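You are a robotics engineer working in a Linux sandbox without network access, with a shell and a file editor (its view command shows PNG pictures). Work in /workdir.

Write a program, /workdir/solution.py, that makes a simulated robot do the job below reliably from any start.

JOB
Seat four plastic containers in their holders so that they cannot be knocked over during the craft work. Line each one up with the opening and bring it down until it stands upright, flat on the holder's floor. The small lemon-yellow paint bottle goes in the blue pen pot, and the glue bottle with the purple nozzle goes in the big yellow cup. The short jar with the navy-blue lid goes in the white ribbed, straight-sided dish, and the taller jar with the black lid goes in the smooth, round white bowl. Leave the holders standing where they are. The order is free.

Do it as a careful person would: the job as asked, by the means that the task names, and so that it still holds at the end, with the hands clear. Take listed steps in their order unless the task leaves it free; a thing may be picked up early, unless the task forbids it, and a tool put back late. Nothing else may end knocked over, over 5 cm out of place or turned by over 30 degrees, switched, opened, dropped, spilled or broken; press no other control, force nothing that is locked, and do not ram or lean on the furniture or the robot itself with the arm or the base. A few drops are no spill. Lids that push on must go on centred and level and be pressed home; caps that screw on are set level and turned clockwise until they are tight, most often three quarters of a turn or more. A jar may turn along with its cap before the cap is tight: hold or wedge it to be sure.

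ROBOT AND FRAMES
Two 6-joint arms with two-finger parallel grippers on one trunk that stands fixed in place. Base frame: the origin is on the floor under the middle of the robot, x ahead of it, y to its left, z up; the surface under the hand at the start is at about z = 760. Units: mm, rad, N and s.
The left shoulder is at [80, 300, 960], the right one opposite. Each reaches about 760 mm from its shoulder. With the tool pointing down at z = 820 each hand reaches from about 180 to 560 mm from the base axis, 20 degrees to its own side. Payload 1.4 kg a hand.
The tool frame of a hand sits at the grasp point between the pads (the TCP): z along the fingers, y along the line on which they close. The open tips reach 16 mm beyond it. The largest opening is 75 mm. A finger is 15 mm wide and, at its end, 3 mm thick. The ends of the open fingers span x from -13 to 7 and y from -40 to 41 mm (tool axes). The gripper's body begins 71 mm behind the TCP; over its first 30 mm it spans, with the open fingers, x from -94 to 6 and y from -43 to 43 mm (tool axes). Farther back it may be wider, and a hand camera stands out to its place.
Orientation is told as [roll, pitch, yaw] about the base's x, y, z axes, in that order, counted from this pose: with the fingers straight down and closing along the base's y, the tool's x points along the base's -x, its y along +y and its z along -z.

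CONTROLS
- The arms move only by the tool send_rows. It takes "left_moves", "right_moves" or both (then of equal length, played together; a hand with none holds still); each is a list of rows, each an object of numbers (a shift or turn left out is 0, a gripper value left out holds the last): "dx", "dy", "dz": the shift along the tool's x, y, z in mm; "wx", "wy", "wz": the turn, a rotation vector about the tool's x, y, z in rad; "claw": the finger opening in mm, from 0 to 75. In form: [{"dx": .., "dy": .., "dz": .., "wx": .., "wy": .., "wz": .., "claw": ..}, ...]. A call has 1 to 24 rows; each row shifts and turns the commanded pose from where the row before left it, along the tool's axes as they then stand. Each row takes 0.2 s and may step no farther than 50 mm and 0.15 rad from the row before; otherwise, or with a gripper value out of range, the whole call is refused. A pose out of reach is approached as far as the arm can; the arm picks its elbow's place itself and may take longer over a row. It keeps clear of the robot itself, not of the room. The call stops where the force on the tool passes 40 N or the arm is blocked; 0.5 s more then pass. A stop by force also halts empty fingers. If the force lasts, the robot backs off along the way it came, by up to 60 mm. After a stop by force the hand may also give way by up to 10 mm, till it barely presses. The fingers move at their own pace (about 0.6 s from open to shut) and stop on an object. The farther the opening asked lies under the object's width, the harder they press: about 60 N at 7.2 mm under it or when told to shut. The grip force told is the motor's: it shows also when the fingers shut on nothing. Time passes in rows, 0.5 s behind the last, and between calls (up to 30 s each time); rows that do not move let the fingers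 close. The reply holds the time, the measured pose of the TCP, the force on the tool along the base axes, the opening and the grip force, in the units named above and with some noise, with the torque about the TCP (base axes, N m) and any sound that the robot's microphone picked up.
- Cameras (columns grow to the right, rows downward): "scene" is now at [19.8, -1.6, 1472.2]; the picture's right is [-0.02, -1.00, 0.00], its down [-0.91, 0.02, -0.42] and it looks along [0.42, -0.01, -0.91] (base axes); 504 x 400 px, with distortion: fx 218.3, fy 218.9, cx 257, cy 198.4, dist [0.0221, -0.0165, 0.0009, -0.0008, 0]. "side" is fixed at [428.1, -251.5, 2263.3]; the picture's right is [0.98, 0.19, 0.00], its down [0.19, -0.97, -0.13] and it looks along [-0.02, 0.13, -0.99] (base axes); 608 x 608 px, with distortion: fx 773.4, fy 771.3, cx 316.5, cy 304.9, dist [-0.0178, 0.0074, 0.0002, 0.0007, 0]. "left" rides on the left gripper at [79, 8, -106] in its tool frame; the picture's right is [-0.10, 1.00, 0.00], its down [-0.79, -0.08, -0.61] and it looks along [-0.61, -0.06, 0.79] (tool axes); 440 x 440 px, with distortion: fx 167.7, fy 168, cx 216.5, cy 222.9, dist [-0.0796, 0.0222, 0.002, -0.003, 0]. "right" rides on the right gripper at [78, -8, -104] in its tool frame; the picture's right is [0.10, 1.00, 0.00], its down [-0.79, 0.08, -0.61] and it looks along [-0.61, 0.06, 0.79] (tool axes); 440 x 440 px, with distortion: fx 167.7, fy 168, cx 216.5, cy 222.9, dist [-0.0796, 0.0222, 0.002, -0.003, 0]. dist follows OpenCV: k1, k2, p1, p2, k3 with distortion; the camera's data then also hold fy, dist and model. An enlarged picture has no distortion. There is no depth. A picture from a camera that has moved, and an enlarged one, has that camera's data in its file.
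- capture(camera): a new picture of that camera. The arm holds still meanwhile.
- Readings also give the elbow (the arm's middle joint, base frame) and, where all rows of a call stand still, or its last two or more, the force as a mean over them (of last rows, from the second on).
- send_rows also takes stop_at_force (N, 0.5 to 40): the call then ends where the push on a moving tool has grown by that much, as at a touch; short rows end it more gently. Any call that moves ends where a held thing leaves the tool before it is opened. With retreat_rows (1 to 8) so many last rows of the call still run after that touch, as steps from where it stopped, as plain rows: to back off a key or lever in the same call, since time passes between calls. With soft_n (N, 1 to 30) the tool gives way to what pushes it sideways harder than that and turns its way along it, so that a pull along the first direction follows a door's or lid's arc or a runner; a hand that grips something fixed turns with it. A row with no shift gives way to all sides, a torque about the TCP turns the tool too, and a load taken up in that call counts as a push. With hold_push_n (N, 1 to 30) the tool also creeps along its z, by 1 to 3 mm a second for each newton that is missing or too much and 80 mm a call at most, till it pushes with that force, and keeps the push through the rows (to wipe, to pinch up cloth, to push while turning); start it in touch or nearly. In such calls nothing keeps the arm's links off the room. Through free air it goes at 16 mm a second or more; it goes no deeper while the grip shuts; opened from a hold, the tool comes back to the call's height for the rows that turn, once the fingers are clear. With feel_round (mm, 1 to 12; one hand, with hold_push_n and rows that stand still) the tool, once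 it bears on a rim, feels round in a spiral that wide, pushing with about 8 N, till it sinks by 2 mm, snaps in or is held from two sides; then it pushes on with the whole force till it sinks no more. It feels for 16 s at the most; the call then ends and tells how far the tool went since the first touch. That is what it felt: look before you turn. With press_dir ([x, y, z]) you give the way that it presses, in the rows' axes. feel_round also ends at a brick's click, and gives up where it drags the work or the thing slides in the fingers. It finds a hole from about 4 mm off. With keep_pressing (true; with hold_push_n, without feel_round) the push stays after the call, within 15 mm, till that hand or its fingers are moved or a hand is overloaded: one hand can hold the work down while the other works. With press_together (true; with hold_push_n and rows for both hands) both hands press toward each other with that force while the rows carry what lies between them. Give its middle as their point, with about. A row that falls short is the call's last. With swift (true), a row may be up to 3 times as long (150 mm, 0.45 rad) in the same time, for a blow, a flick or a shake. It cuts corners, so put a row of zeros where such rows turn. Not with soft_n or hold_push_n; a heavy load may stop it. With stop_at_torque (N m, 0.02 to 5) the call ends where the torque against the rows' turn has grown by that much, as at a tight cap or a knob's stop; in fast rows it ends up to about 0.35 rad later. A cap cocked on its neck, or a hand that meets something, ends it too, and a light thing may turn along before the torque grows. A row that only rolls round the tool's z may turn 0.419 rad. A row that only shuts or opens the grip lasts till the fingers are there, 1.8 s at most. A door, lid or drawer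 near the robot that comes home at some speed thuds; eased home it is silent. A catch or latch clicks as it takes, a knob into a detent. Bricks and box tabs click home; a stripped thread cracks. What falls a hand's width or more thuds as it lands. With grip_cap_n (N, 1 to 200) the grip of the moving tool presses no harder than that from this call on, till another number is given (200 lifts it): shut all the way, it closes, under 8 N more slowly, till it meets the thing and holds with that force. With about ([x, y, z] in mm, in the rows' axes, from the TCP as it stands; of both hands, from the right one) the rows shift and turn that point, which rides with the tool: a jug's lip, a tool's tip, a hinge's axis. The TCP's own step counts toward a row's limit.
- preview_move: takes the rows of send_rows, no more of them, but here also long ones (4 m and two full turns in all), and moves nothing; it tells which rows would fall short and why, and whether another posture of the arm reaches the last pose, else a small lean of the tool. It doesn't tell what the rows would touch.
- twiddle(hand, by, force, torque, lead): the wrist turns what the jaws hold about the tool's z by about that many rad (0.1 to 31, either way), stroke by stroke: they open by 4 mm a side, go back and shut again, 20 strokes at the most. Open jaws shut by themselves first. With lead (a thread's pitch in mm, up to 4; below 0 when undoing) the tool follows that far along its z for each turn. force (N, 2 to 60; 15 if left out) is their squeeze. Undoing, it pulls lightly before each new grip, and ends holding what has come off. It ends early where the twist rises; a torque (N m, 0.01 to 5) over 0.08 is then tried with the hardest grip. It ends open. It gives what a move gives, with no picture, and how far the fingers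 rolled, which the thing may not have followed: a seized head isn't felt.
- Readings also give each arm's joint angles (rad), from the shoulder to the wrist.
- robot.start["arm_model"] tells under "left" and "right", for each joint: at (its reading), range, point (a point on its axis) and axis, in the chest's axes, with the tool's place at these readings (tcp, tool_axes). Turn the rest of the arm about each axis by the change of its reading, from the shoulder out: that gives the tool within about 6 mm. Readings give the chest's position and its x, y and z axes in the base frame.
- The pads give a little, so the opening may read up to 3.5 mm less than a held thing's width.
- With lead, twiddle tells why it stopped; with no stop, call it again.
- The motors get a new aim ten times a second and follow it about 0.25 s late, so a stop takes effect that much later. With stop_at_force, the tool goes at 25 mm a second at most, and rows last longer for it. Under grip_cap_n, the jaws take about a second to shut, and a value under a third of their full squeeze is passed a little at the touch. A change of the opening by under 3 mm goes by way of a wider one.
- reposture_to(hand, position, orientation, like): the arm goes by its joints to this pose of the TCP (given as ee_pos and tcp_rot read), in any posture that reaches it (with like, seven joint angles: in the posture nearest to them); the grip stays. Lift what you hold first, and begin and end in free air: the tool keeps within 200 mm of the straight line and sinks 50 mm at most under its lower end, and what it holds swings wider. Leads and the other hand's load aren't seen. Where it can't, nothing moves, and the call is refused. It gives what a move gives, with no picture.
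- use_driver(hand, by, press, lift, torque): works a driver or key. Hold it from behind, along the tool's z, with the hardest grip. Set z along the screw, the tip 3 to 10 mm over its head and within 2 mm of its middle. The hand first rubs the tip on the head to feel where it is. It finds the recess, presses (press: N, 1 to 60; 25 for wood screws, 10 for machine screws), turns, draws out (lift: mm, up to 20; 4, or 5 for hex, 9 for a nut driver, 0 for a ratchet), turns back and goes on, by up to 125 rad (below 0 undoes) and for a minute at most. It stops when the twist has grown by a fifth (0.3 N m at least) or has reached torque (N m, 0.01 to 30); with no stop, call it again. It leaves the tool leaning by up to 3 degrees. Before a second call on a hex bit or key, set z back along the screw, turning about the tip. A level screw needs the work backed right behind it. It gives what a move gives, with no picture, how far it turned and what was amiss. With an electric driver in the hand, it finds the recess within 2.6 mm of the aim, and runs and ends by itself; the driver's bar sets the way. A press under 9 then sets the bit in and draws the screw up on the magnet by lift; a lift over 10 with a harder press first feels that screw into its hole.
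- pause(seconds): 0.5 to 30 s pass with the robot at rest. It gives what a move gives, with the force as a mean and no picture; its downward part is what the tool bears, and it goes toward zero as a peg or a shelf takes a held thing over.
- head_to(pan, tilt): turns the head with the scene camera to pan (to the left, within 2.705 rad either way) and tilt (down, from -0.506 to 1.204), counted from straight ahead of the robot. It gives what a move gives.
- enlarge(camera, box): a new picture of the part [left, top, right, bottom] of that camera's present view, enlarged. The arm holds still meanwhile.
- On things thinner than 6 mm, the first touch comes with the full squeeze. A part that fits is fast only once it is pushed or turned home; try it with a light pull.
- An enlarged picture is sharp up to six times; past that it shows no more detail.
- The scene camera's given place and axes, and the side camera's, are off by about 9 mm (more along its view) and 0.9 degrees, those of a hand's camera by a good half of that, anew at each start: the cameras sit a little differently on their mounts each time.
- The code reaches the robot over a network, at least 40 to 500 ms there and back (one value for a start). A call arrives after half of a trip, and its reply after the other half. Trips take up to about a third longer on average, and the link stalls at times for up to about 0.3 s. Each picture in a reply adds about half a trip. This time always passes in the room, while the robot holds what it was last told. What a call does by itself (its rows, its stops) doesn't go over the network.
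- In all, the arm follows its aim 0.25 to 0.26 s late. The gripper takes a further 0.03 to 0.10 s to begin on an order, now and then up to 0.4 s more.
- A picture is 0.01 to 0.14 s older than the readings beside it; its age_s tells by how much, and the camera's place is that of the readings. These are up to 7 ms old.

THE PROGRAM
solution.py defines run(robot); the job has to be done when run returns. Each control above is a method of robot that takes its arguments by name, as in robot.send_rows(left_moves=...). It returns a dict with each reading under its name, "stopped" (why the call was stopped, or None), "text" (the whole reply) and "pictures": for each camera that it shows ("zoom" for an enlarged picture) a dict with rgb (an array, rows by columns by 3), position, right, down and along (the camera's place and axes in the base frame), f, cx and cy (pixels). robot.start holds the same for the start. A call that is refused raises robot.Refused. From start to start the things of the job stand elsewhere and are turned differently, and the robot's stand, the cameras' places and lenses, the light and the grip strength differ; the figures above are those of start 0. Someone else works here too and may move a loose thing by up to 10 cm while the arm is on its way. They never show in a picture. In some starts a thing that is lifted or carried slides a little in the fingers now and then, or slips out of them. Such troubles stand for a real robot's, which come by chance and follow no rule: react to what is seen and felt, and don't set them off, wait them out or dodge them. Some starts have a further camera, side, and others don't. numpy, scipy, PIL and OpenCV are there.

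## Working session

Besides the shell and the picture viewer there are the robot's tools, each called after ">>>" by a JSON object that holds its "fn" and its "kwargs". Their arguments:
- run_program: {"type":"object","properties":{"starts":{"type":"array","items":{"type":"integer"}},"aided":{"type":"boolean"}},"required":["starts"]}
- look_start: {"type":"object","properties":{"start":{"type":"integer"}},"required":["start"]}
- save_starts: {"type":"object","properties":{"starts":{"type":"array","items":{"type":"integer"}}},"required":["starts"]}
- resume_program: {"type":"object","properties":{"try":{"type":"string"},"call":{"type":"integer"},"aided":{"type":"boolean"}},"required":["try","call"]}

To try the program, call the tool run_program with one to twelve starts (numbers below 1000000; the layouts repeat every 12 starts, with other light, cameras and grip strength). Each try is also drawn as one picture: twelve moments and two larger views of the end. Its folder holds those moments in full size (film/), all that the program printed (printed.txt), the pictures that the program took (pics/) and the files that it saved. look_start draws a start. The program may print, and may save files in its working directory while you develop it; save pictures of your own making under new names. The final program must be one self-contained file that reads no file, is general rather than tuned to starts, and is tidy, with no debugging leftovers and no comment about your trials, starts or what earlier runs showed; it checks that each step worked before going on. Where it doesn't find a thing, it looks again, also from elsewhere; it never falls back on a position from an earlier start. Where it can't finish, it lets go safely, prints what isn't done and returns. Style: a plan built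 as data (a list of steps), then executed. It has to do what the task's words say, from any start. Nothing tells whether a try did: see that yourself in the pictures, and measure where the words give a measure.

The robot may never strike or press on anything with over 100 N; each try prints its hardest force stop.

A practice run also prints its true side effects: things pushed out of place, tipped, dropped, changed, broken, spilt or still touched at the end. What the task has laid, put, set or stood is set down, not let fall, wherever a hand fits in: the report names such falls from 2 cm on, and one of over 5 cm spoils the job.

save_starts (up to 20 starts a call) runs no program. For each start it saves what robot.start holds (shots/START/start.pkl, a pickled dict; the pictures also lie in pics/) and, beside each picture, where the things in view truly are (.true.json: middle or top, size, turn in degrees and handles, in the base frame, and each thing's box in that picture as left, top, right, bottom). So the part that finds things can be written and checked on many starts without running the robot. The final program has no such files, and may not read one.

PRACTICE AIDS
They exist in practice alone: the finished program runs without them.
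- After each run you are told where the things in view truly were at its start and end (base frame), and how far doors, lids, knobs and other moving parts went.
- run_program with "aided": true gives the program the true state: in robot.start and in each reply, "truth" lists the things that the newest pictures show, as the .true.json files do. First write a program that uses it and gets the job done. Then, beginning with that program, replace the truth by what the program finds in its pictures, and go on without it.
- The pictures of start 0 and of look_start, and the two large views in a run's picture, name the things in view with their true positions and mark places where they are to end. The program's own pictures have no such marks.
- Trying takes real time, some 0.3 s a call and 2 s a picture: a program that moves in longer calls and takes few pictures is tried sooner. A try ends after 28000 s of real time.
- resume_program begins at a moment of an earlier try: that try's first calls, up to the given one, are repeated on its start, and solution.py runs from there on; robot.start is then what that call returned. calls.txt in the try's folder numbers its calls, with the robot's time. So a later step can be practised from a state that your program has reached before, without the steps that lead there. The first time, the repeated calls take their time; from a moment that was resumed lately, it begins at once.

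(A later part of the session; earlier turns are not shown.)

```bash
cd /workdir; cut -c1-150 runs/006_start0/trace.txt | head -120
```

```text
[2] mount left [-0.5 -1.7  6.5] [-0.6 -0.2 -0.3] 0.89
[4] mount right [ 5.4  2.7 15.7] [-0.1 -0.4 -0.2] 0.87
[8] survey -2.27 [-0.5 -0.7] cup=0.70 glu=0.71 pot=0.66 tjar=0.84 bowl=0.78 dish=0.75 sjar=0.78
[8] survey -3.05 [-0.5 -0.8] cup=0.70 glu=0.71 pot=0.66 tjar=0.84 bowl=0.78 dish=0.76 sjar=0.78
[8]   at cup=[ 515.9 -412.4] glu=[392.2 -80.2] pot=[ 555.6 -132.1] tjar=[413.6 354.2] bowl=[581.1 284.2] dish=[552.7  66.3] sjar=[433.9 121.9]
[12] survey -2.41 [-0.3 -0.8] cup=0.68 glu=0.68 pot=0.66 tjar=0.84 bowl=0.75 dish=0.76 sjar=0.80
[12] survey -2.40 [-0.3 -0.8] cup=0.68 glu=0.68 pot=0.66 tjar=0.84 bowl=0.75 dish=0.76 sjar=0.80
[12]   at cup=[ 516.1 -413.4] glu=[392.6 -81. ] pot=[ 555.4 -133. ] tjar=[414.3 354.1] bowl=[581.5 283.8] dish=[553.1  65.5] sjar=[434.3 121.3]
[16] survey -5.41 [-0.5 -0.7] cup=0.70 glu=0.73 pot=0.66 tjar=0.38 bowl=0.78 dish=0.75 sjar=0.77
[16] survey -4.26 [-0.5 -0.6] cup=0.71 glu=0.73 pot=0.67 bowl=0.78 dish=0.75 sjar=0.77 tjar=0.82
[16]   at cup=[ 514.2 -408.2] glu=[391.4 -77.5] pot=[ 554.5 -129.1] bowl=[580.8 286.8] dish=[552.4  68.9] sjar=[433.5 124.4] tjar=[413.6 356.8]
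[16] CHOOSE_GRIP glu
[16] grip right [40.  0.  0.] 4.63
[16] APPROACH glu
[18]   table [-9.7 -1.5  6.6] [-1.9 -3.6  4.5] glu=0.71 pot=0.77 tjar=0.78 bowl=0.67 dish=0.68 sjar=0.79
[20]   table [-7.9 -3.   5.2] [-1.7 -3.6  4.8] glu=0.71 pot=0.79 tjar=0.75 bowl=0.61 dish=0.75 sjar=0.76
[20]  miss [ 0.1 -4.  -8.9] [0.2 0.8 0.7] [-3.4 -1.  -0.6] 75.00
[22]   table [-7.5 -3.5  5.2] [-1.6 -3.6  4.9] glu=0.68 pot=0.78 tjar=0.75 bowl=0.58 dish=0.69 sjar=0.74
[22]  miss [ 3.2  0.3 -1.9] [ 0.2 -0.   0.1] [-1.9 -2.6 -0.8] 75.00
[24]   table [-7.6 -3.7  4.8] [-1.6 -3.6  4.9] glu=0.67 pot=0.78 tjar=0.79 bowl=0.62 dish=0.78 sjar=0.75
[24]  miss [ 1.7  0.6 -2.2] [0.1 0.1 0. ] [ 2.4  0.4 -1.8] 75.00
[24] GRASP glu
[26]   table [-7.5 -3.3  5.4] [-1.6 -3.6  4.8] glu=0.69 pot=0.80 tjar=0.75 bowl=0.43 dish=0.68 sjar=0.73
[26]  miss [ 0.6  0.9 10.4] [ 0.2 -0.7 -0.1] [1.6 0.1 1.8] 75.00
[28]   table [-8.3 -2.7  5.2] [-1.6 -3.6  4.7] glu=0.63 pot=0.80 tjar=0.73 bowl=0.52 dish=0.67 sjar=0.69
[28]  miss [-1.   0.9 -0.3] [-0.1 -0.1 -0.3] [1.2 2.  2.8] 75.00
[29]       TRUE glu [390.0, -71.0, 848.0] 0
[29]  closed 28.80 59.50
[29] LIFT glu
[30]       TRUE glu [376.0, -80.0, 849.0] 4
[31]   load stay [-0.1  0.7  0.1] [ 0.1 -0.1 -0.4] glu=0.70 0.37
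[31]   table [-7.8 -2.9  4.8] [-1.6 -3.2  4.9] pot=0.80 tjar=0.73 bowl=0.56 sjar=0.75
[31] CARRY glu
[32]       TRUE glu [504.0, -323.0, 1029.0] 3
[33]       TRUE glu [513.0, -403.0, 999.0] 4
[34]   load stay [-0.5  0.2  0.7] [-0.4 -0.3 -0.6] glu=0.72 0.40
[34]   table [ 0.8 -0.9 13.6] [ 0.4 -1.7  3.4] cup=0.45
[35]       TRUE glu [512.0, -405.0, 1004.0] 3
[36]   load stay [-0.  -0.1  0.1] [-0.3  0.1 -0.3] glu=0.74 0.38
[36]   table [ 0.7 -3.6 12.2] [-0.4 -2.   4.1] cup=0.58
[36]  miss [-2.6 -2.  -1.6] [-0.5  0.9  1. ] [ 8.5 -1.8  2.5] 28.80
[37]       TRUE glu [512.0, -405.0, 1004.0] 2
[38]   load stay [ 0.  -0.  -0.1] [-0.2  0.  -0.2] glu=0.74 0.37
[38]   table [-0.1 -5.2 11. ] [-1.  -2.6  4.5] cup=0.62
[38]  miss [-2.8 -2.9 -2.6] [-0.5  0.5  1. ] [ 2.3 -0.7 -3.1] 28.80
[39]       TRUE glu [512.0, -398.0, 1011.0] 2
[40]       TRUE glu [512.0, -398.0, 1012.0] 1
[40]   load stay [ 0.  -0.  -0.1] [-0.1 -0.  -0.1] glu=0.72 0.37
[40]   table [-0.5 -5.4 12. ] [-1.2 -2.7  4.7] cup=0.60
[40]  miss [-2.8  2.7  5.8] [-0.4  0.4  0.2] [-10.5   0.5  -8.7] 28.80
[41]       TRUE glu [514.0, -400.0, 1007.0] 1
[42]   load stay [ 0. -0. -0.] [-0.1  0.  -0.1] glu=0.74 0.38
[42]   table [-0.5 -5.4 11.8] [-1.3 -2.8  4.8] cup=0.61
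[42]  miss [-1.   0.7  2.2] [-0.   0.2  0. ] [ 1.5 -0.2 -0.2] 28.80
[42] LOWER glu
[43]       TRUE glu [514.0, -399.0, 942.0] 1
[44]   load stay [ 0.1 -0.  -0.2] [ 0.1  0.7 -0. ] glu=0.75 0.38
[44]   table [-1.1 -8.  10. ] [-2.  -2.9  5.4] cup=0.74
[44]  miss [-4.7  0.6 -8.6] [-0.6  1.6  0.7] [ 6.7 -2.1  0.2] 28.80
[45]       TRUE glu [514.0, -398.0, 945.0] 0
[46]   load stay [-0.   0.1  0.1] [-0.   0.1 -0.1] glu=0.76 0.38
[46]   table [-1.1 -8.2  9.9] [-2.1 -2.9  5.4] cup=0.76
[46]  miss [-5.4  0.7 -4.9] [ 0.2  1.8 -0. ] [ 2.1 -1.2 -4.9] 28.80
[47]       TRUE glu [515.0, -398.0, 947.0] 0
[48]   load slid [-0.4  0.4  0.6] [ 1.9 -1.4  2.6] glu=0.75 0.40
[48]   table [-1.2 -8.1 10. ] [-2.1 -2.9  5.4] cup=0.75
[48]  miss [ 0.1 -0.3 -3.8] [0.  0.2 0.2] [-4.2  0.  -7.5] 28.80
[49]       TRUE glu [514.0, -397.0, 954.0] 0
[50]   load stay [-0.1  0.   0.1] [-0.   0.  -0.1] glu=0.72 0.38
[50]   table [-1.1 -8.1 10.5] [-2.  -2.9  5.4] cup=0.74
[50]  miss [-0.7  0.7  4.2] [0.  0.3 0. ] [-3.3  0.3 -4.8] 28.80
[51]       TRUE glu [515.0, -398.0, 955.0] 0
[52]   load stay [-0. -0.  0.] [-0.2  0.3 -0.2] glu=0.68 0.40
[52]   table [-1.1 -8.  10.4] [-2.  -3.   5.4] cup=0.74
[52]  miss [0.  0.6 4.3] [ 0.   0.4 -0. ] [ 1.2  0.5 -1. ] 28.80
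[53]       TRUE glu [513.0, -397.0, 907.0] 0
[54]   load stay [-0.  -0.   0.1] [-0.1  0.2 -0.4] glu=0.74 0.38
[54]   table [-1.  -7.5 10. ] [-2.  -2.9  5.4] cup=0.78
[54]  miss [-3.5  0.8  0.4] [ 0.2  0.7 -0.1] [ 1.1 -0.8  0.3] 28.80
[55]       TRUE glu [514.0, -397.0, 905.0] 0
[56]   load stay [ 0. -0. -0.] [-0.2  0.2 -0.3] glu=0.74 0.38
[56]   table [-1.  -7.5  9.9] [-2.  -2.9  5.4] cup=0.78
[56]  miss [-2.4  0.4 -1.3] [ 0.2  0.7 -0.1] [-0.1  0.  -1. ] 28.80
[58]   load stay [ 0.1 -0.  -0.1] [-0.2  0.1 -0.2] glu=0.74 0.37
[58]   table [-1.  -7.3  9.9] [-2.  -2.9  5.4] cup=0.78
[58]  miss [-2.8  0.5 -1.4] [ 0.3  0.8 -0.1] [-1.1  0.8 -2.8] 28.80
[59]       TRUE glu [515.0, -396.0, 905.0] 1
[60]   load stay [ 0.1 -0.1 -0.1] [-0.2  0.1 -0.2] glu=0.75 0.37
[60]   table [-0.9 -7.1 10.1] [-2.  -2.9  5.3] cup=0.78
[60]  miss [-1.8  1.7 -0.9] [-0.3  0.7 -0.1] [-1.7  0.9 -2.7] 28.80
[61]       TRUE glu [515.0, -397.0, 905.0] 1
[62]   load stay [ 0.1 -0.  -0.1] [-0.2  0.1 -0.2] glu=0.76 0.37
[62]   table [-1.  -7.1 10.1] [-2.  -2.9  5.3] cup=0.77
[62]  miss [-2.3  1.4 -1. ] [-0.3  0.8 -0. ] [-1.8  1.5 -2.6] 28.80
[63]       TRUE glu [528.0, -400.0, 883.0] 3
[63]       TRUE cup [532.0, -400.0, 835.0] 0
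[64]   load stay [ 0.1 -0.  -0.3] [-0.2  0.6 -0.1] glu=0.61 0.33
[64]   table [-14.3  -5.7  12.1] [-1.9 -2.8  5.3] cup=0.70
[64]   relocated cup [ 534.4 -407.1  760. ]
[64]   table [-1.4 -7.1 11.7] [-1.9 -3.2  5.3] cup=0.79
```

```bash
cd /workdir/dev; ls -la; cat mk.sh; cat p0_head.py p1_shapes.py p2_things.py
```

```text
total 49004
drwxr-xr-x 2 agent agent     4096 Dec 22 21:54 .
drwxr-xr-x 9 agent agent     4096 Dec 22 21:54 ..
-rw-r--r-- 1 agent agent     2684 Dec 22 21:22 base0.py
-rw-r--r-- 1 agent agent     4064 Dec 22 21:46 bundle.py
-rw-r--r-- 1 agent agent     1865 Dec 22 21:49 debug.py
-rw-r--r-- 1 agent agent     1905 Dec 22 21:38 fing.py
-rw-r--r-- 1 agent agent 50057485 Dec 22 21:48 fits.pkl
-rw-r--r-- 1 agent agent     1912 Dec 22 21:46 hough.py
-rw-r--r-- 1 agent agent     1174 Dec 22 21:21 kin0.py
-rw-r--r-- 1 agent agent       96 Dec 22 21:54 mk.sh
-rw-r--r-- 1 agent agent      441 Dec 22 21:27 mont.py
-rw-r--r-- 1 agent agent     2430 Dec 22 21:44 p0_head.py
-rw-r--r-- 1 agent agent     4947 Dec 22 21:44 p1_shapes.py
-rw-r--r-- 1 agent agent     2545 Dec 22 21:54 p2_things.py
-rw-r--r-- 1 agent agent    11719 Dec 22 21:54 p3_vision.py
-rw-r--r-- 1 agent agent     5644 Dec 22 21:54 p4_survey.py
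-rw-r--r-- 1 agent agent    11585 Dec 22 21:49 p5_arm.py
-rw-r--r-- 1 agent agent    13654 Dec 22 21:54 p6_job.py
-rw-r--r-- 1 agent agent     1538 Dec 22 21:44 t1.py
-rw-r--r-- 1 agent agent      860 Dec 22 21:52 t2.py
-rw-r--r-- 1 agent agent      938 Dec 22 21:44 tools.py
cd /workdir/dev; cat p[0-9]*.py debug.py > ../solution.py; python3 -m py_compile ../solution.py
"""Seat four containers in their holders.

The head camera maps the table. A hand then takes each container by its lid or cap,
with the tool leaning outward so that the hand's camera sees the work from the side.
Outline models of the things are fitted to that camera's pictures; they tell where the
hand truly is, how the container hangs in the fingers and where the holder stands.
Lengths are in mm, angles in rad, and poses are 4 x 4 matrices.
"""
from dataclasses import dataclass

import cv2
import numpy as np
from scipy.spatial.transform import Rotation

TABLE_Z = 760.0
UP = np.array([0.0, 0.0, 1.0])


# ---------------------------------------------------------------- poses

def pose(position=(0.0, 0.0, 0.0), axes=np.eye(3)):
    result = np.eye(4)
    result[:3, :3], result[:3, 3] = axes, position
    return result


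def turn(vector):
    return cv2.Rodrigues(np.array(vector, float))[0]


def turn_between(start, end):
    """The rotation vector, in the axes of start, that leads to the axes of end."""
    return Rotation.from_matrix(start[:3, :3].T @ end[:3, :3]).as_rotvec()


def nudge(step, pivot=(0.0, 0.0, 0.0)):
    """A shift by step[:3] with a turn by step[3:] about the pivot."""
    axes = turn(step[3:])
    return pose(np.add(step[:3], pivot) - axes @ pivot, axes)


def shifted(frame, by):
    return pose(by) @ frame


def inverse(frame):
    return pose(-frame[:3, :3].T @ frame[:3, 3], frame[:3, :3].T)


def apply(frame, points):
    return np.asarray(points) @ frame[:3, :3].T + frame[:3, 3]


def lean(frame):
    """The angle between a thing's axis and the vertical."""
    return float(np.arccos(np.clip(frame[2, 2], -1.0, 1.0)))


def apart(one, other):
    """The distance between two poses as seen from above."""
    return float(np.linalg.norm(one[:2, 3] - other[:2, 3]))


def unit(vectors):
    return vectors / (np.linalg.norm(vectors, axis=-1, keepdims=True) + 1e-12)


def along(corners, spacing):
    """Evenly spaced points on a chain of straight lines, and the lines' directions there."""
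    corners = np.asarray(corners, float)
    legs = np.diff(corners, axis=0)
    ends = np.r_[0.0, np.cumsum(np.linalg.norm(legs, axis=1))]
    count = max(2, int(ends[-1] / spacing))
    run = (np.arange(count) + 0.5) * ends[-1] / count
    leg = np.searchsorted(ends, run) - 1
    directions = unit(legs)[leg]
    return corners[leg] + directions * (run - ends[leg])[:, None], directions


# ---------------------------------------------------------------- the things

@dataclass(eq=False)
class Shape:
    """A thing's form about its own z axis, with the origin in the middle of its foot."""
    name: str
    outline: tuple          # (radius, height) up the outside
    rings: tuple            # (radius, height) of the circles that show as edges
    colours: tuple          # (colour, from height, to height)
    slimness: tuple = ((1.0, 0.0),)     # (depth / width, height), for an oval body
    bore: float = 0.0       # a holder's inner radius at the rim
    floor: float = 0.0      # the height at which a container stands in a holder
    grip_height: float = 0.0
    grip_width: float = 0.0

    @property
    def height(self):
        return self.outline[-1][1]

    @property
    def radius(self):
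        return max(radius for radius, _ in self.outline)

    @property
    def oval(self):
        return len(self.slimness) > 1

    def radius_at(self, z):
        radii, heights = zip(*self.outline)
        return np.interp(z, heights, radii)

    def slimness_at(self, z):
        ratios, heights = zip(*self.slimness)
        return np.interp(z, heights, ratios)

    def point(self, radius, z, angle):
        x, y = radius * np.cos(angle), radius * self.slimness_at(z) * np.sin(angle)
        return np.stack(np.broadcast_arrays(x, y, z), axis=-1)

    def edges(self, eye, spacing):
        """Points on the edges that are seen from the eye, and the edges' directions."""
        levels, slopes = along(self.outline, spacing)
        angles = np.linspace(0.0, 2 * np.pi, 73)
        skin = self.point(levels[:, :1], levels[:, 1:], angles)
        higher = levels + 0.01 * slopes
        upward = unit(self.point(higher[:, :1], higher[:, 1:], angles) - skin)
        around = unit(self.point(levels[:, :1], levels[:, 1:], angles + 0.001) - skin)
        facing = np.sum(np.cross(around, upward) * (eye - skin), axis=-1)
        i, j = np.nonzero(facing[:, :-1] * facing[:, 1:] < 0)
        share = (facing[i, j] / (facing[i, j] - facing[i, j + 1]))[:, None]
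        points = [skin[i, j] * (1 - share) + skin[i, j + 1] * share]
        directions = [upward[i, j] * (1 - share) + upward[i, j + 1] * share]
        for radius, z in self.rings:
            angles = np.linspace(0.0, 2 * np.pi, int(2 * np.pi * radius / spacing) + 2)[1:]
            points.append(self.point(radius, z, angles))
            directions.append(unit(self.point(radius, z, angles + 0.001) - points[-1]))
        points, directions = np.vstack(points), np.vstack(directions)
        seen = ~self.hides(points, eye, margin=-0.6)
        return points[seen], directions[seen]

    def patch(self, eye, low, high):
        """Points spread over the surface between two heights, as far as the eye sees it."""
        section = [(self.radius_at(z), z) for z in np.linspace(low, min(high, self.height), 8)]
        if high >= self.height:
            section.append((0.0, self.height))
        levels, _ = along(section, (high - low + self.radius) / 120)
        points = self.point(levels[:, 0], levels[:, 1], 2.4 * np.arange(len(levels)))
        return points[~self.hides(points, eye, margin=-0.3)] * [0.92, 0.92, 1.0]

    def hides(self, points, eye, margin):
        """Which of the points this thing, grown by the margin, hides from the eye."""
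        rays = unit(eye - points)
        middle, size = UP * self.height / 2, np.hypot(self.height / 2, self.radius) + 3.0
        nearest = np.sum((middle - points) * rays, axis=1)
        near = np.linalg.norm(points + rays * nearest[:, None] - middle, axis=1) < size
        near &= nearest > -size
        starts, rays, nearest = points[near], rays[near], nearest[near]
        first = np.maximum(nearest - size, 0.0)
        last = np.minimum(nearest + size, np.linalg.norm(eye - starts, axis=1))
        runs = first[:, None] + (last - first)[:, None] * np.linspace(0.1, 1.0, 40) ** 2
        x, y, z = np.moveaxis(starts[:, None] + rays[:, None] * runs[..., None], -1, 0)
        inside = np.hypot(x, y / self.slimness_at(z)) < self.radius_at(z) + margin
        inside &= (z > -margin) & (z < self.height + margin)
        blocked = inside.any(axis=1)
        if self.bore:
            rise = (self.height - starts[:, 2]) / np.maximum(rays[:, 2], 1e-6)
            exits = np.linalg.norm((starts + rays * rise[:, None])[:, :2], axis=1)
            within = np.linalg.norm(starts[:, :2], axis=1) < self.radius_at(starts[:, 2]) - 1.0
            blocked &= ~(within & (exits < self.bore - margin))
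        hidden = np.zeros(len(points), bool)
        hidden[near] = blocked
        return hidden

    def distance(self, points):
        """How far the points are from the thing's hull."""
        z = np.clip(points[..., 2], 0.0, self.height)
        outward = np.maximum(np.linalg.norm(points[..., :2], axis=-1) - self.radius_at(z), 0.0)
        return np.hypot(outward, points[..., 2] - z)


PAINT_BOTTLE = Shape(
    "lemon-yellow paint bottle",
    outline=((15.6, 0.0), (17.6, 3.3), (17.6, 67.7), (15.9, 73.5), (11.0, 78.4), (12.7, 79.9), (12.3, 96.0)),
    rings=((15.6, 0.0), (17.5, 19.5), (17.8, 61.1), (12.7, 79.9), (12.3, 96.0)),
    colours=(("yellow", 3, 17), ("white", 21, 57), ("yellow", 62, 76), ("white", 81, 96)),
    grip_height=89.0, grip_width=25.5)
GLUE_BOTTLE = Shape(
    "glue bottle",
    outline=((31.1, 0.0), (33.7, 4.2), (34.2, 90.4), (31.6, 101.3), (25.1, 112.2), (18.2, 125.2), (13.5, 132.8), (14.7, 133.1), (14.4, 148.1), (6.5, 152.0), (3.2, 174.5)),
    rings=((31.1, 0.0), (14.7, 133.1), (14.4, 148.1), (3.2, 174.5)),
    colours=(("white", 108, 130), ("purple", 136, 175)),
    slimness=((0.64, 100.0), (0.65, 113.0), (0.79, 126.0), (1.00, 134.0)),
    grip_height=143.0, grip_width=29.5)
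SHORT_JAR = Shape(
    "jar with the navy-blue lid",
    outline=((26.0, 0.0), (28.9, 3.6), (28.5, 35.8), (24.9, 46.5), (28.4, 47.1), (27.8, 59.0)),
    rings=((26.0, 0.0), (28.4, 47.1), (27.8, 59.0)),
    colours=(("white", 2, 40), ("navy", 49, 59)),
    grip_height=51.0, grip_width=57.0)
TALL_JAR = Shape(
    "jar with the black lid",
    outline=((31.5, 0.0), (34.0, 3.8), (34.5, 66.9), (29.1, 78.5), (31.6, 79.2), (31.1, 91.0)),
    rings=((31.5, 0.0), (31.6, 79.2), (31.1, 91.0)),
    colours=(("white", 2, 70), ("black", 81, 91)),
    grip_height=85.0, grip_width=63.5)
PEN_POT = Shape(
    "blue pen pot",
    outline=((38.1, 0.0), (38.7, 2.9), (38.8, 98.0)),
    rings=((38.1, 0.0), (38.8, 98.0), (36.3, 98.5)),
    colours=(("blue", 15, 98),), bore=36.3, floor=7.0)
YELLOW_CUP = Shape(
    "yellow cup",
    outline=((35.2, 0.0), (37.5, 34.1), (38.1, 38.4), (55.3, 148.1), (57.8, 149.1), (57.2, 150.9)),
    rings=((35.2, 0.0), (57.2, 150.9), (55.7, 151.3)),
    colours=(("yellow", 5, 151),), bore=55.7, floor=7.0)
RIBBED_DISH = Shape(
    "ribbed dish",
    outline=((40.8, 0.0), (43.0, 3.8), (43.7, 37.9), (45.7, 42.1), (44.1, 45.9)),
    rings=((40.8, 0.0), (44.1, 45.9), (40.6, 46.8)),
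    colours=(("white", 10, 46),), bore=40.6, floor=11.0)
ROUND_BOWL = Shape(
    "round bowl",
    outline=((23.0, 0.0), (25.2, 4.7), (38.0, 13.9), (48.0, 26.7), (53.4, 40.1), (54.4, 50.0)),
    rings=((54.4, 50.0), (51.7, 50.6), (23.0, 9.1)),
    colours=(("white", 30, 50),), bore=51.7, floor=11.0)
THINGS = (PAINT_BOTTLE, GLUE_BOTTLE, SHORT_JAR, TALL_JAR, PEN_POT, YELLOW_CUP, RIBBED_DISH, ROUND_BOWL)
HOLDER_OF = {GLUE_BOTTLE: YELLOW_CUP, PAINT_BOTTLE: PEN_POT, TALL_JAR: ROUND_BOWL, SHORT_JAR: RIBBED_DISH}
```

```bash
cd /workdir/dev; cat p3_vision.py p4_survey.py
```

```text
# ---------------------------------------------------------------- pictures

def ramp(values, zero, one):
    return np.clip((values - zero) / (one - zero), 0.0, 1.0)


def sample(image, pixels):
    """The image's values at a two-dimensional array of pixel positions."""
    return cv2.remap(image, pixels.astype(np.float32), None, cv2.INTER_LINEAR)


def camera_pose(shot):
    axes = np.array([shot["right"], shot["down"], shot["along"]]).T
    return pose(shot["position"], Rotation.from_matrix(axes).as_matrix())


class Picture:
    """An undistorted picture with its maps of edges and colours."""
    WAYS = 8
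    COLOURS = ("yellow", "blue", "purple", "navy", "black", "white")

    def __init__(self, shot):
        self.f, self.centre = shot["f"], np.array([shot["cx"], shot["cy"]])
        self.camera = camera_pose(shot)
        self.rgb = self.balanced(cv2.GaussianBlur(shot["rgb"].astype(np.float32), (0, 0), 0.8))
        self.slope_x = cv2.Sobel(self.rgb, -1, 1, 0, scale=1 / 8)
        self.slope_y = cv2.Sobel(self.rgb, -1, 0, 1, scale=1 / 8)
        self.grain = 0.008 + 2.5 * float(np.percentile(np.linalg.norm(self.slope_x, axis=2), 30))
        self.free = np.zeros(self.rgb.shape[:2], np.uint8)
        self.free[3:-3, 3:-3] = 1
        self.maps = {}

    @staticmethod
    def balanced(rgb):
        """The picture scaled so that the white table reads one in each channel."""
        pixels = rgb[::4, ::4].reshape(-1, 3) + 1.0
        white = np.ones(3, np.float32)
        for tint in (0.3, 0.12):
            relative = pixels / white
            pale = pixels[relative.min(axis=1) > (1 - tint) * relative.max(axis=1)]
            if len(pale):
                brightness = pale.sum(axis=1)
                white = np.median(pale[brightness >= np.median(brightness)], axis=0)
        return rgb / white

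    def project(self, points):
        return self.centre + self.f * points[..., :2] / np.maximum(points[..., 2:], 1.0)

    def index(self, points):
        """The rows and columns of points given in the camera's frame."""
        pixels = np.rint(self.project(points)).astype(int)
        rows, columns = self.free.shape
        return np.clip(pixels[..., 1], 0, rows - 1), np.clip(pixels[..., 0], 0, columns - 1)

    def shows(self, points):
        return (self.free[self.index(points)] > 0) & (points[..., 2] > 30.0)

    def normals(self, points, directions):
        tangents = unit(self.project(points + 0.1 * directions) - self.project(points))
        return tangents[:, ::-1] * [-1.0, 1.0]

    @staticmethod
    def contrast(slope_x, slope_y, normal_x, normal_y):
        """The strength of an edge with the given normal."""
        across = np.linalg.norm(slope_x * normal_x + slope_y * normal_y, axis=-1)
        lengthwise = np.linalg.norm(slope_y * normal_x - slope_x * normal_y, axis=-1)
        return across, np.maximum(across - 1.5 * lengthwise, 0.0)

    def belief(self, contrast):
        return contrast ** 2 / (contrast ** 2 + self.grain ** 2)

    def colour_maps(self):
        red, green, blue = np.moveaxis(cv2.GaussianBlur(self.rgb, (0, 0), 1.0) + 0.02, -1, 0)
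        most = np.maximum(np.maximum(red, green), blue)
        tint = 1 - np.minimum(np.minimum(red, green), blue) / most
        return [ramp(blue / green, 0.72, 0.55) * ramp(green / red, 0.55, 0.68) * ramp(green / red, 1.2, 1.05),
                ramp(red / blue, 0.75, 0.6) * ramp(green / red, 1.2, 1.4),
                ramp(green / blue, 0.75, 0.62) * ramp(green / red, 0.95, 0.82),
                ramp(green / blue, 0.92, 0.8) * ramp(abs(green / red - 1.1), 0.35, 0.2) * ramp(red, 0.6, 0.45),
                ramp(most, 0.5, 0.36) * ramp(tint, 0.3, 0.18),
                ramp(most, 0.28, 0.42) * ramp(tint, 0.26, 0.16)]

    def evidence(self, blur):
        """A stack of maps: one for each way that an edge may run, then one for each colour."""
        if not self.maps:
            angles = np.arange(self.WAYS, dtype=np.float32) * np.pi / self.WAYS
            edges = [self.belief(self.contrast(self.slope_x, self.slope_y, np.cos(a), np.sin(a))[1])
                     for a in angles]
            self.maps[0] = np.array(edges + self.colour_maps(), np.float32) * self.free
        if blur not in self.maps:
            disc = cv2.getStructuringElement(cv2.MORPH_ELLIPSE, (blur | 1, blur | 1))
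            layers = [cv2.dilate(layer, disc) for layer in self.maps[0][:self.WAYS]]
            clutter = cv2.GaussianBlur(np.mean(layers, axis=0), (0, 0), 2 + blur)
            layers = [layer - 0.6 * clutter for layer in layers] + list(self.maps[0][self.WAYS:])
            self.maps[blur] = np.array([cv2.GaussianBlur(layer, (0, 0), blur / 2) * self.free
                                        for layer in layers])
        return self.maps[blur]

    def nearest_edges(self, pixels, normals, reach):
        """How far along each normal the likeliest edge lies, and how clear it is."""
        steps = np.arange(-reach - 0.5, reach + 0.75, 0.5)
        line = pixels[:, None] + normals[:, None] * steps[:, None]
        beside = (normals[:, ::-1] * [-1.5, 1.5])[:, None]
        slopes = [sum(sample(slope, line + side * beside) for side in (-1, 0, 1)) / 3
                  for slope in (self.slope_x, self.slope_y)]
        strength, contrast = self.contrast(*slopes, normals[:, :1, None], normals[:, 1:, None])
        before, here, after = strength[:, :-2], strength[:, 1:-1], strength[:, 2:]
        clear = self.belief(contrast[:, 1:-1]) * (here >= before) * (here > after)
        merit = clear * here ** 0.3 * np.exp(-(steps[1:-1] / reach) ** 2)
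        best = np.arange(len(pixels)), merit.argmax(axis=1)
        bend = np.maximum(2 * here[best] - before[best] - after[best], 1e-6)
        fraction = np.clip((after[best] - before[best]) / (2 * bend), -0.5, 0.5)
        return steps[1:-1][best[1]] + 0.5 * fraction, clear[best]


# ---------------------------------------------------------------- fitting outlines
# A scene is a dict of shapes with their poses in a camera's frame.

def in_sight(picture, scene, shape, points, whole=False):
    """Which points of a shape are not behind another shape and, unless whole, in the picture."""
    points = apply(scene[shape], points)
    seen = picture.shows(points) | whole
    for other, frame in scene.items():
        if other is not shape and seen.any():
            back = inverse(frame)
            seen[seen] = ~other.hides(apply(back, points[seen]), back[:3, 3], margin=1.5)
    return seen


def visible_edges(picture, scene, shape, pixels_apart, whole=False):
    eye = inverse(scene[shape])[:3, 3]
    spacing = pixels_apart * np.linalg.norm(eye - UP * shape.height / 2) / picture.f
    points, directions = shape.edges(eye, max(spacing, 1.0))
    seen = in_sight(picture, scene, shape, points, whole)
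    return points[seen], directions[seen]


class Template:
    """What some shapes of a scene should look like: points, each with its map and weight."""

    def __init__(self, picture, scene, shapes, whole=False):
        self.picture = picture
        points, layers, weights = [np.zeros((0, 3))], [np.zeros(0, int)], [np.zeros(0)]
        for shape in shapes:
            frame = scene[shape]
            edge, directions = visible_edges(picture, scene, shape, 5, whole)
            edge = apply(frame, edge)
            normals = picture.normals(edge, directions @ frame[:3, :3].T)
            ways = np.rint(np.arctan2(normals[:, 1], normals[:, 0]) * picture.WAYS / np.pi)
            points.append(edge)
            layers.append(ways.astype(int) % picture.WAYS)
            weights.append(np.ones(len(edge)))
            for colour, low, high in shape.colours:
                patch = shape.patch(inverse(frame)[:3, 3], low, high)[::2]
                patch = patch[in_sight(picture, scene, shape, patch, whole)]
                share = (0.3 if colour == "white" else 0.7) / len(shape.colours)
                points.append(apply(frame, patch))
                layers.append(np.full(len(patch), picture.WAYS + picture.COLOURS.index(colour)))
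                weights.append(np.full(len(patch), share * len(edge) / max(len(patch), 10)))
        self.points, self.layers = np.vstack(points).astype(np.float32), np.concatenate(layers)
        self.weights = np.concatenate(weights) / (np.concatenate(weights).sum() + 1e-9)

    def scores(self, moves, blur):
        """How well the template matches after each move (poses in the camera's frame)."""
        moves = moves.astype(np.float32)
        points = self.points @ moves[:, :3, :3].transpose(0, 2, 1) + moves[:, None, :3, 3]
        return self.picture.evidence(blur)[(self.layers, *self.picture.index(points))] @ self.weights

    def search(self, about, spread):
        """The best matching step (see nudge) in the frame about, with the given spread."""
        random = np.random.default_rng(0)
        steps = random.normal(size=(2000, 6)) * random.uniform(0.2, 1.4, (2000, 1))
        for blur, jitter in ((16, 0.35), (8, 0.25), (8, 0.15), (4, 0.1), (4, 0.06), (2, 0.03), (2, 0.0)):
            moves = np.tile(np.eye(4), (len(steps), 1, 1))
            moves[:, :3, :3] = Rotation.from_rotvec(steps[:, 3:] * spread[3:]).as_matrix()
            moves[:, :3, 3] = steps[:, :3] * spread[:3]
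            scores = self.scores(about @ moves @ inverse(about), blur) - 0.002 * np.sum(steps ** 2, axis=1)
            best = steps[np.argsort(-scores)[:30]]
            scatter = random.normal(size=(600, 6)) * random.uniform(0.2, 1.4, (600, 1))
            steps = np.vstack([best, np.tile(best, (20, 1)) + jitter * scatter])
        return steps[0] * spread


@dataclass
class Fit:
    values: np.ndarray      # the fitted parameters
    doubt: np.ndarray       # their standard errors
    support: dict           # for each shape in view, the share of its outline that was found


def fit(picture, scene_of, spread, start=None, shapes=None):
    """Adjust the parameters of scene_of, expected within spread of zero, to the picture's edges."""
    spread = np.asarray(spread, float)
    values = np.zeros(len(spread)) if start is None else np.asarray(start) / spread
    for reach in (5, 4, 3, 2, 2):
        scene = scene_of(values * spread)
        varied = [scene_of((values + step) * spread) for step in 0.001 * np.eye(len(spread))]
        found = {}
        for shape in scene if shapes is None else shapes:
            frame = scene[shape]
            points, directions = visible_edges(picture, scene, shape, 3)
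            if len(points) >= 15:
                pixels = picture.project(apply(frame, points))
                normals = picture.normals(apply(frame, points), directions @ frame[:3, :3].T)
                moved = np.array([picture.project(apply(other[shape], points)) for other in varied])
                rates = np.sum((moved - pixels) * normals, axis=-1).T / 0.001
                found[shape] = (rates, *picture.nearest_edges(pixels, normals, reach))
        if not found:
            return Fit(values * spread, spread, {})
        rates, offsets, clear = (np.concatenate(part) for part in zip(*found.values()))
        step = np.zeros(len(spread))
        for _ in range(6):
            misses = (offsets - rates @ step) / (0.6 * reach)
            weighted = rates.T * clear / (1 + misses ** 2) ** 2
            stiffness = weighted @ rates + np.eye(len(spread))
            step = np.linalg.solve(stiffness, weighted @ offsets - values)
        values = values + step
    support = {shape: float(np.mean(clear * np.exp(-(offsets - rates @ step) ** 2 / 2)))
               for shape, (rates, offsets, clear) in found.items()}
    return Fit(values * spread, np.sqrt(np.diag(np.linalg.inv(stiffness))) * spread, support)


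# ---------------------------------------------------------------- finding things on the table

WORK_AREA = ((300.0, 740.0), (-560.0, 580.0))
FOUND = 0.42            # the least share of a thing's outline that must show for it to count as seen


def standing(x, y, heading=0.0):
    return pose((x, y, TABLE_Z), turn(UP * heading))


def seen_from(camera, places):
    back = inverse(camera)
    return {shape: back @ frame for shape, frame in places.items()}


def colour_match(picture, scene, shape):
    """How well the visible parts of a shape have their colours, from 0 to 1."""
    shares = []
    for colour, low, high in shape.colours:
        patch = shape.patch(inverse(scene[shape])[:3, 3], low, high)
        patch = apply(scene[shape], patch[in_sight(picture, scene, shape, patch)])
        if len(patch) >= 10:
            layer = picture.evidence(2)[picture.WAYS + picture.COLOURS.index(colour)]
            shares.append(float(layer[picture.index(patch)].mean()))
    return min(shares, default=0.0)


def scan(picture, camera, shape, others, area):
    """The poses on the table at which a thing best matches the picture, the best first."""
    cell, step = 100.0, 3.5
    offsets = np.arange(-cell / 2, cell / 2, step)
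    shifts = np.array([(x, y, 0.0) for x in offsets for y in offsets])
    moves = np.tile(np.eye(4), (len(shifts), 1, 1))
    moves[:, :3, 3] = shifts @ camera[:3, :3]
    matches = []
    for x in np.arange(*area[0], cell) + cell / 2:
        for y in np.arange(*area[1], cell) + cell / 2:
            frame = standing(x, y, 0.8)
            template = Template(picture, seen_from(camera, {shape: frame}), [shape], whole=True)
            scores = template.scores(moves, 4)
            for other, place in others.items():
                gaps = np.linalg.norm((frame[:3, 3] + shifts - place[:3, 3])[:, :2], axis=1)
                scores[gaps < 0.7 * (shape.radius + other.radius)] = 0.0
            matches.append((scores.max(), shifted(frame, shifts[scores.argmax()])))
    return [frame for _, frame in sorted(matches, key=lambda match: -match[0])[:5]]


def pin_down(picture, camera, shape, guesses, others):
    """The exact pose of a thing that is near one of the guessed poses, or None."""
    spread = np.array([4.0, 4.0, 0.01, 1e-4, 1e-4, 0.25 if shape.oval else 1e-4])
    best, best_merit = None, 0.0
    for guess in guesses:
        def scene_of(step):
            return seen_from(camera, {**others, shape: guess @ nudge(step)})
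        result = fit(picture, scene_of, spread, shapes=[shape])
        support, colour = result.support.get(shape, 0.0), colour_match(picture, scene_of(result.values), shape)
        if support > 0.75 * FOUND and colour > 0.3 and support * (0.5 + colour) > best_merit:
            best, best_merit = guess @ nudge(result.values), support * (0.5 + colour)
    return best


def locate(picture, camera, shape, others, area):
    """The pose of a thing that stands somewhere in the area, or None."""
    guesses = scan(picture, camera, shape, others, area)
    if shape.oval:
        guesses = [guess @ pose(axes=turn(UP * heading))
                   for guess in guesses[:2] for heading in np.arange(8) * np.pi / 8]
    return pin_down(picture, camera, shape, guesses, others)


def adjust(picture, camera_of, spread, start, places, play, in_hand=None):
    """Fit a camera's six parameters together with the things' places.

    Gives the parameters, the places and how much of each thing's outline was found.
    """
    def places_of(values):
        return {shape: frame @ nudge((x, y, 0.0, 0.0, 0.0, heading))
                for (shape, frame), (x, y, heading) in zip(places.items(), values[6:].reshape(-1, 3))}

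    def scene_of(values):
        return {**seen_from(camera_of(values[:6]), places_of(values)), **(in_hand or {})}

    leeway = np.ravel([(play, play, 0.1 if shape.oval else 1e-4) for shape in places])
    result = fit(picture, scene_of, np.r_[spread, leeway], np.r_[start, 0 * leeway], list(places))
    return result.values[:6], places_of(result.values), result.support


def mosaic(shots):
    """One picture made of enlargements that a camera took from the same place."""
    f = min(shot["f"] for shot in shots)
    corners = np.array([(np.array(corner) - (shot["cx"], shot["cy"])) * f / shot["f"]
                        for shot in shots for corner in ((0, 0), shot["rgb"].shape[1::-1])])
    low, size = corners.min(axis=0), np.ptp(corners, axis=0).astype(int)
    grid = np.dstack(np.meshgrid(np.arange(size[0]), np.arange(size[1]))) + low
    total, weight = 0.0, 0.0
    for shot in shots:
        limits = np.array(shot["rgb"].shape[1::-1]) - 1
        pixels = grid * shot["f"] / f + (shot["cx"], shot["cy"])
        depth = np.minimum(pixels, limits - pixels)
        share = np.exp(np.clip(depth, -200.0, 30.0).sum(axis=2, keepdims=True) / 4)
        total = total + share * sample(shot["rgb"].astype(np.float32), np.clip(pixels, 0, limits))
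        weight = weight + share
    return {**shots[0], "rgb": total / weight, "f": f, "cx": -low[0], "cy": -low[1]}


def head_picture(robot, pan, tilt):
    """A sharp, wide picture from the head camera."""
    robot.head_to(pan=pan, tilt=tilt)
    lens = robot.start["pictures"]["scene"]
    limits = np.tile(lens["rgb"].shape[1::-1], 2)
    shots = []
    for middle in (-0.55, 0.0, 0.55):
        box = np.array([middle - 0.38, -0.32, middle + 0.38, 0.28]) * lens["f"] + [lens["cx"], lens["cy"]] * 2
        box = [int(edge) for edge in np.clip(box, 0, limits)]
        shots.append(robot.enlarge(camera="scene", box=box)["pictures"]["zoom"])
    return Picture(mosaic(shots))
```

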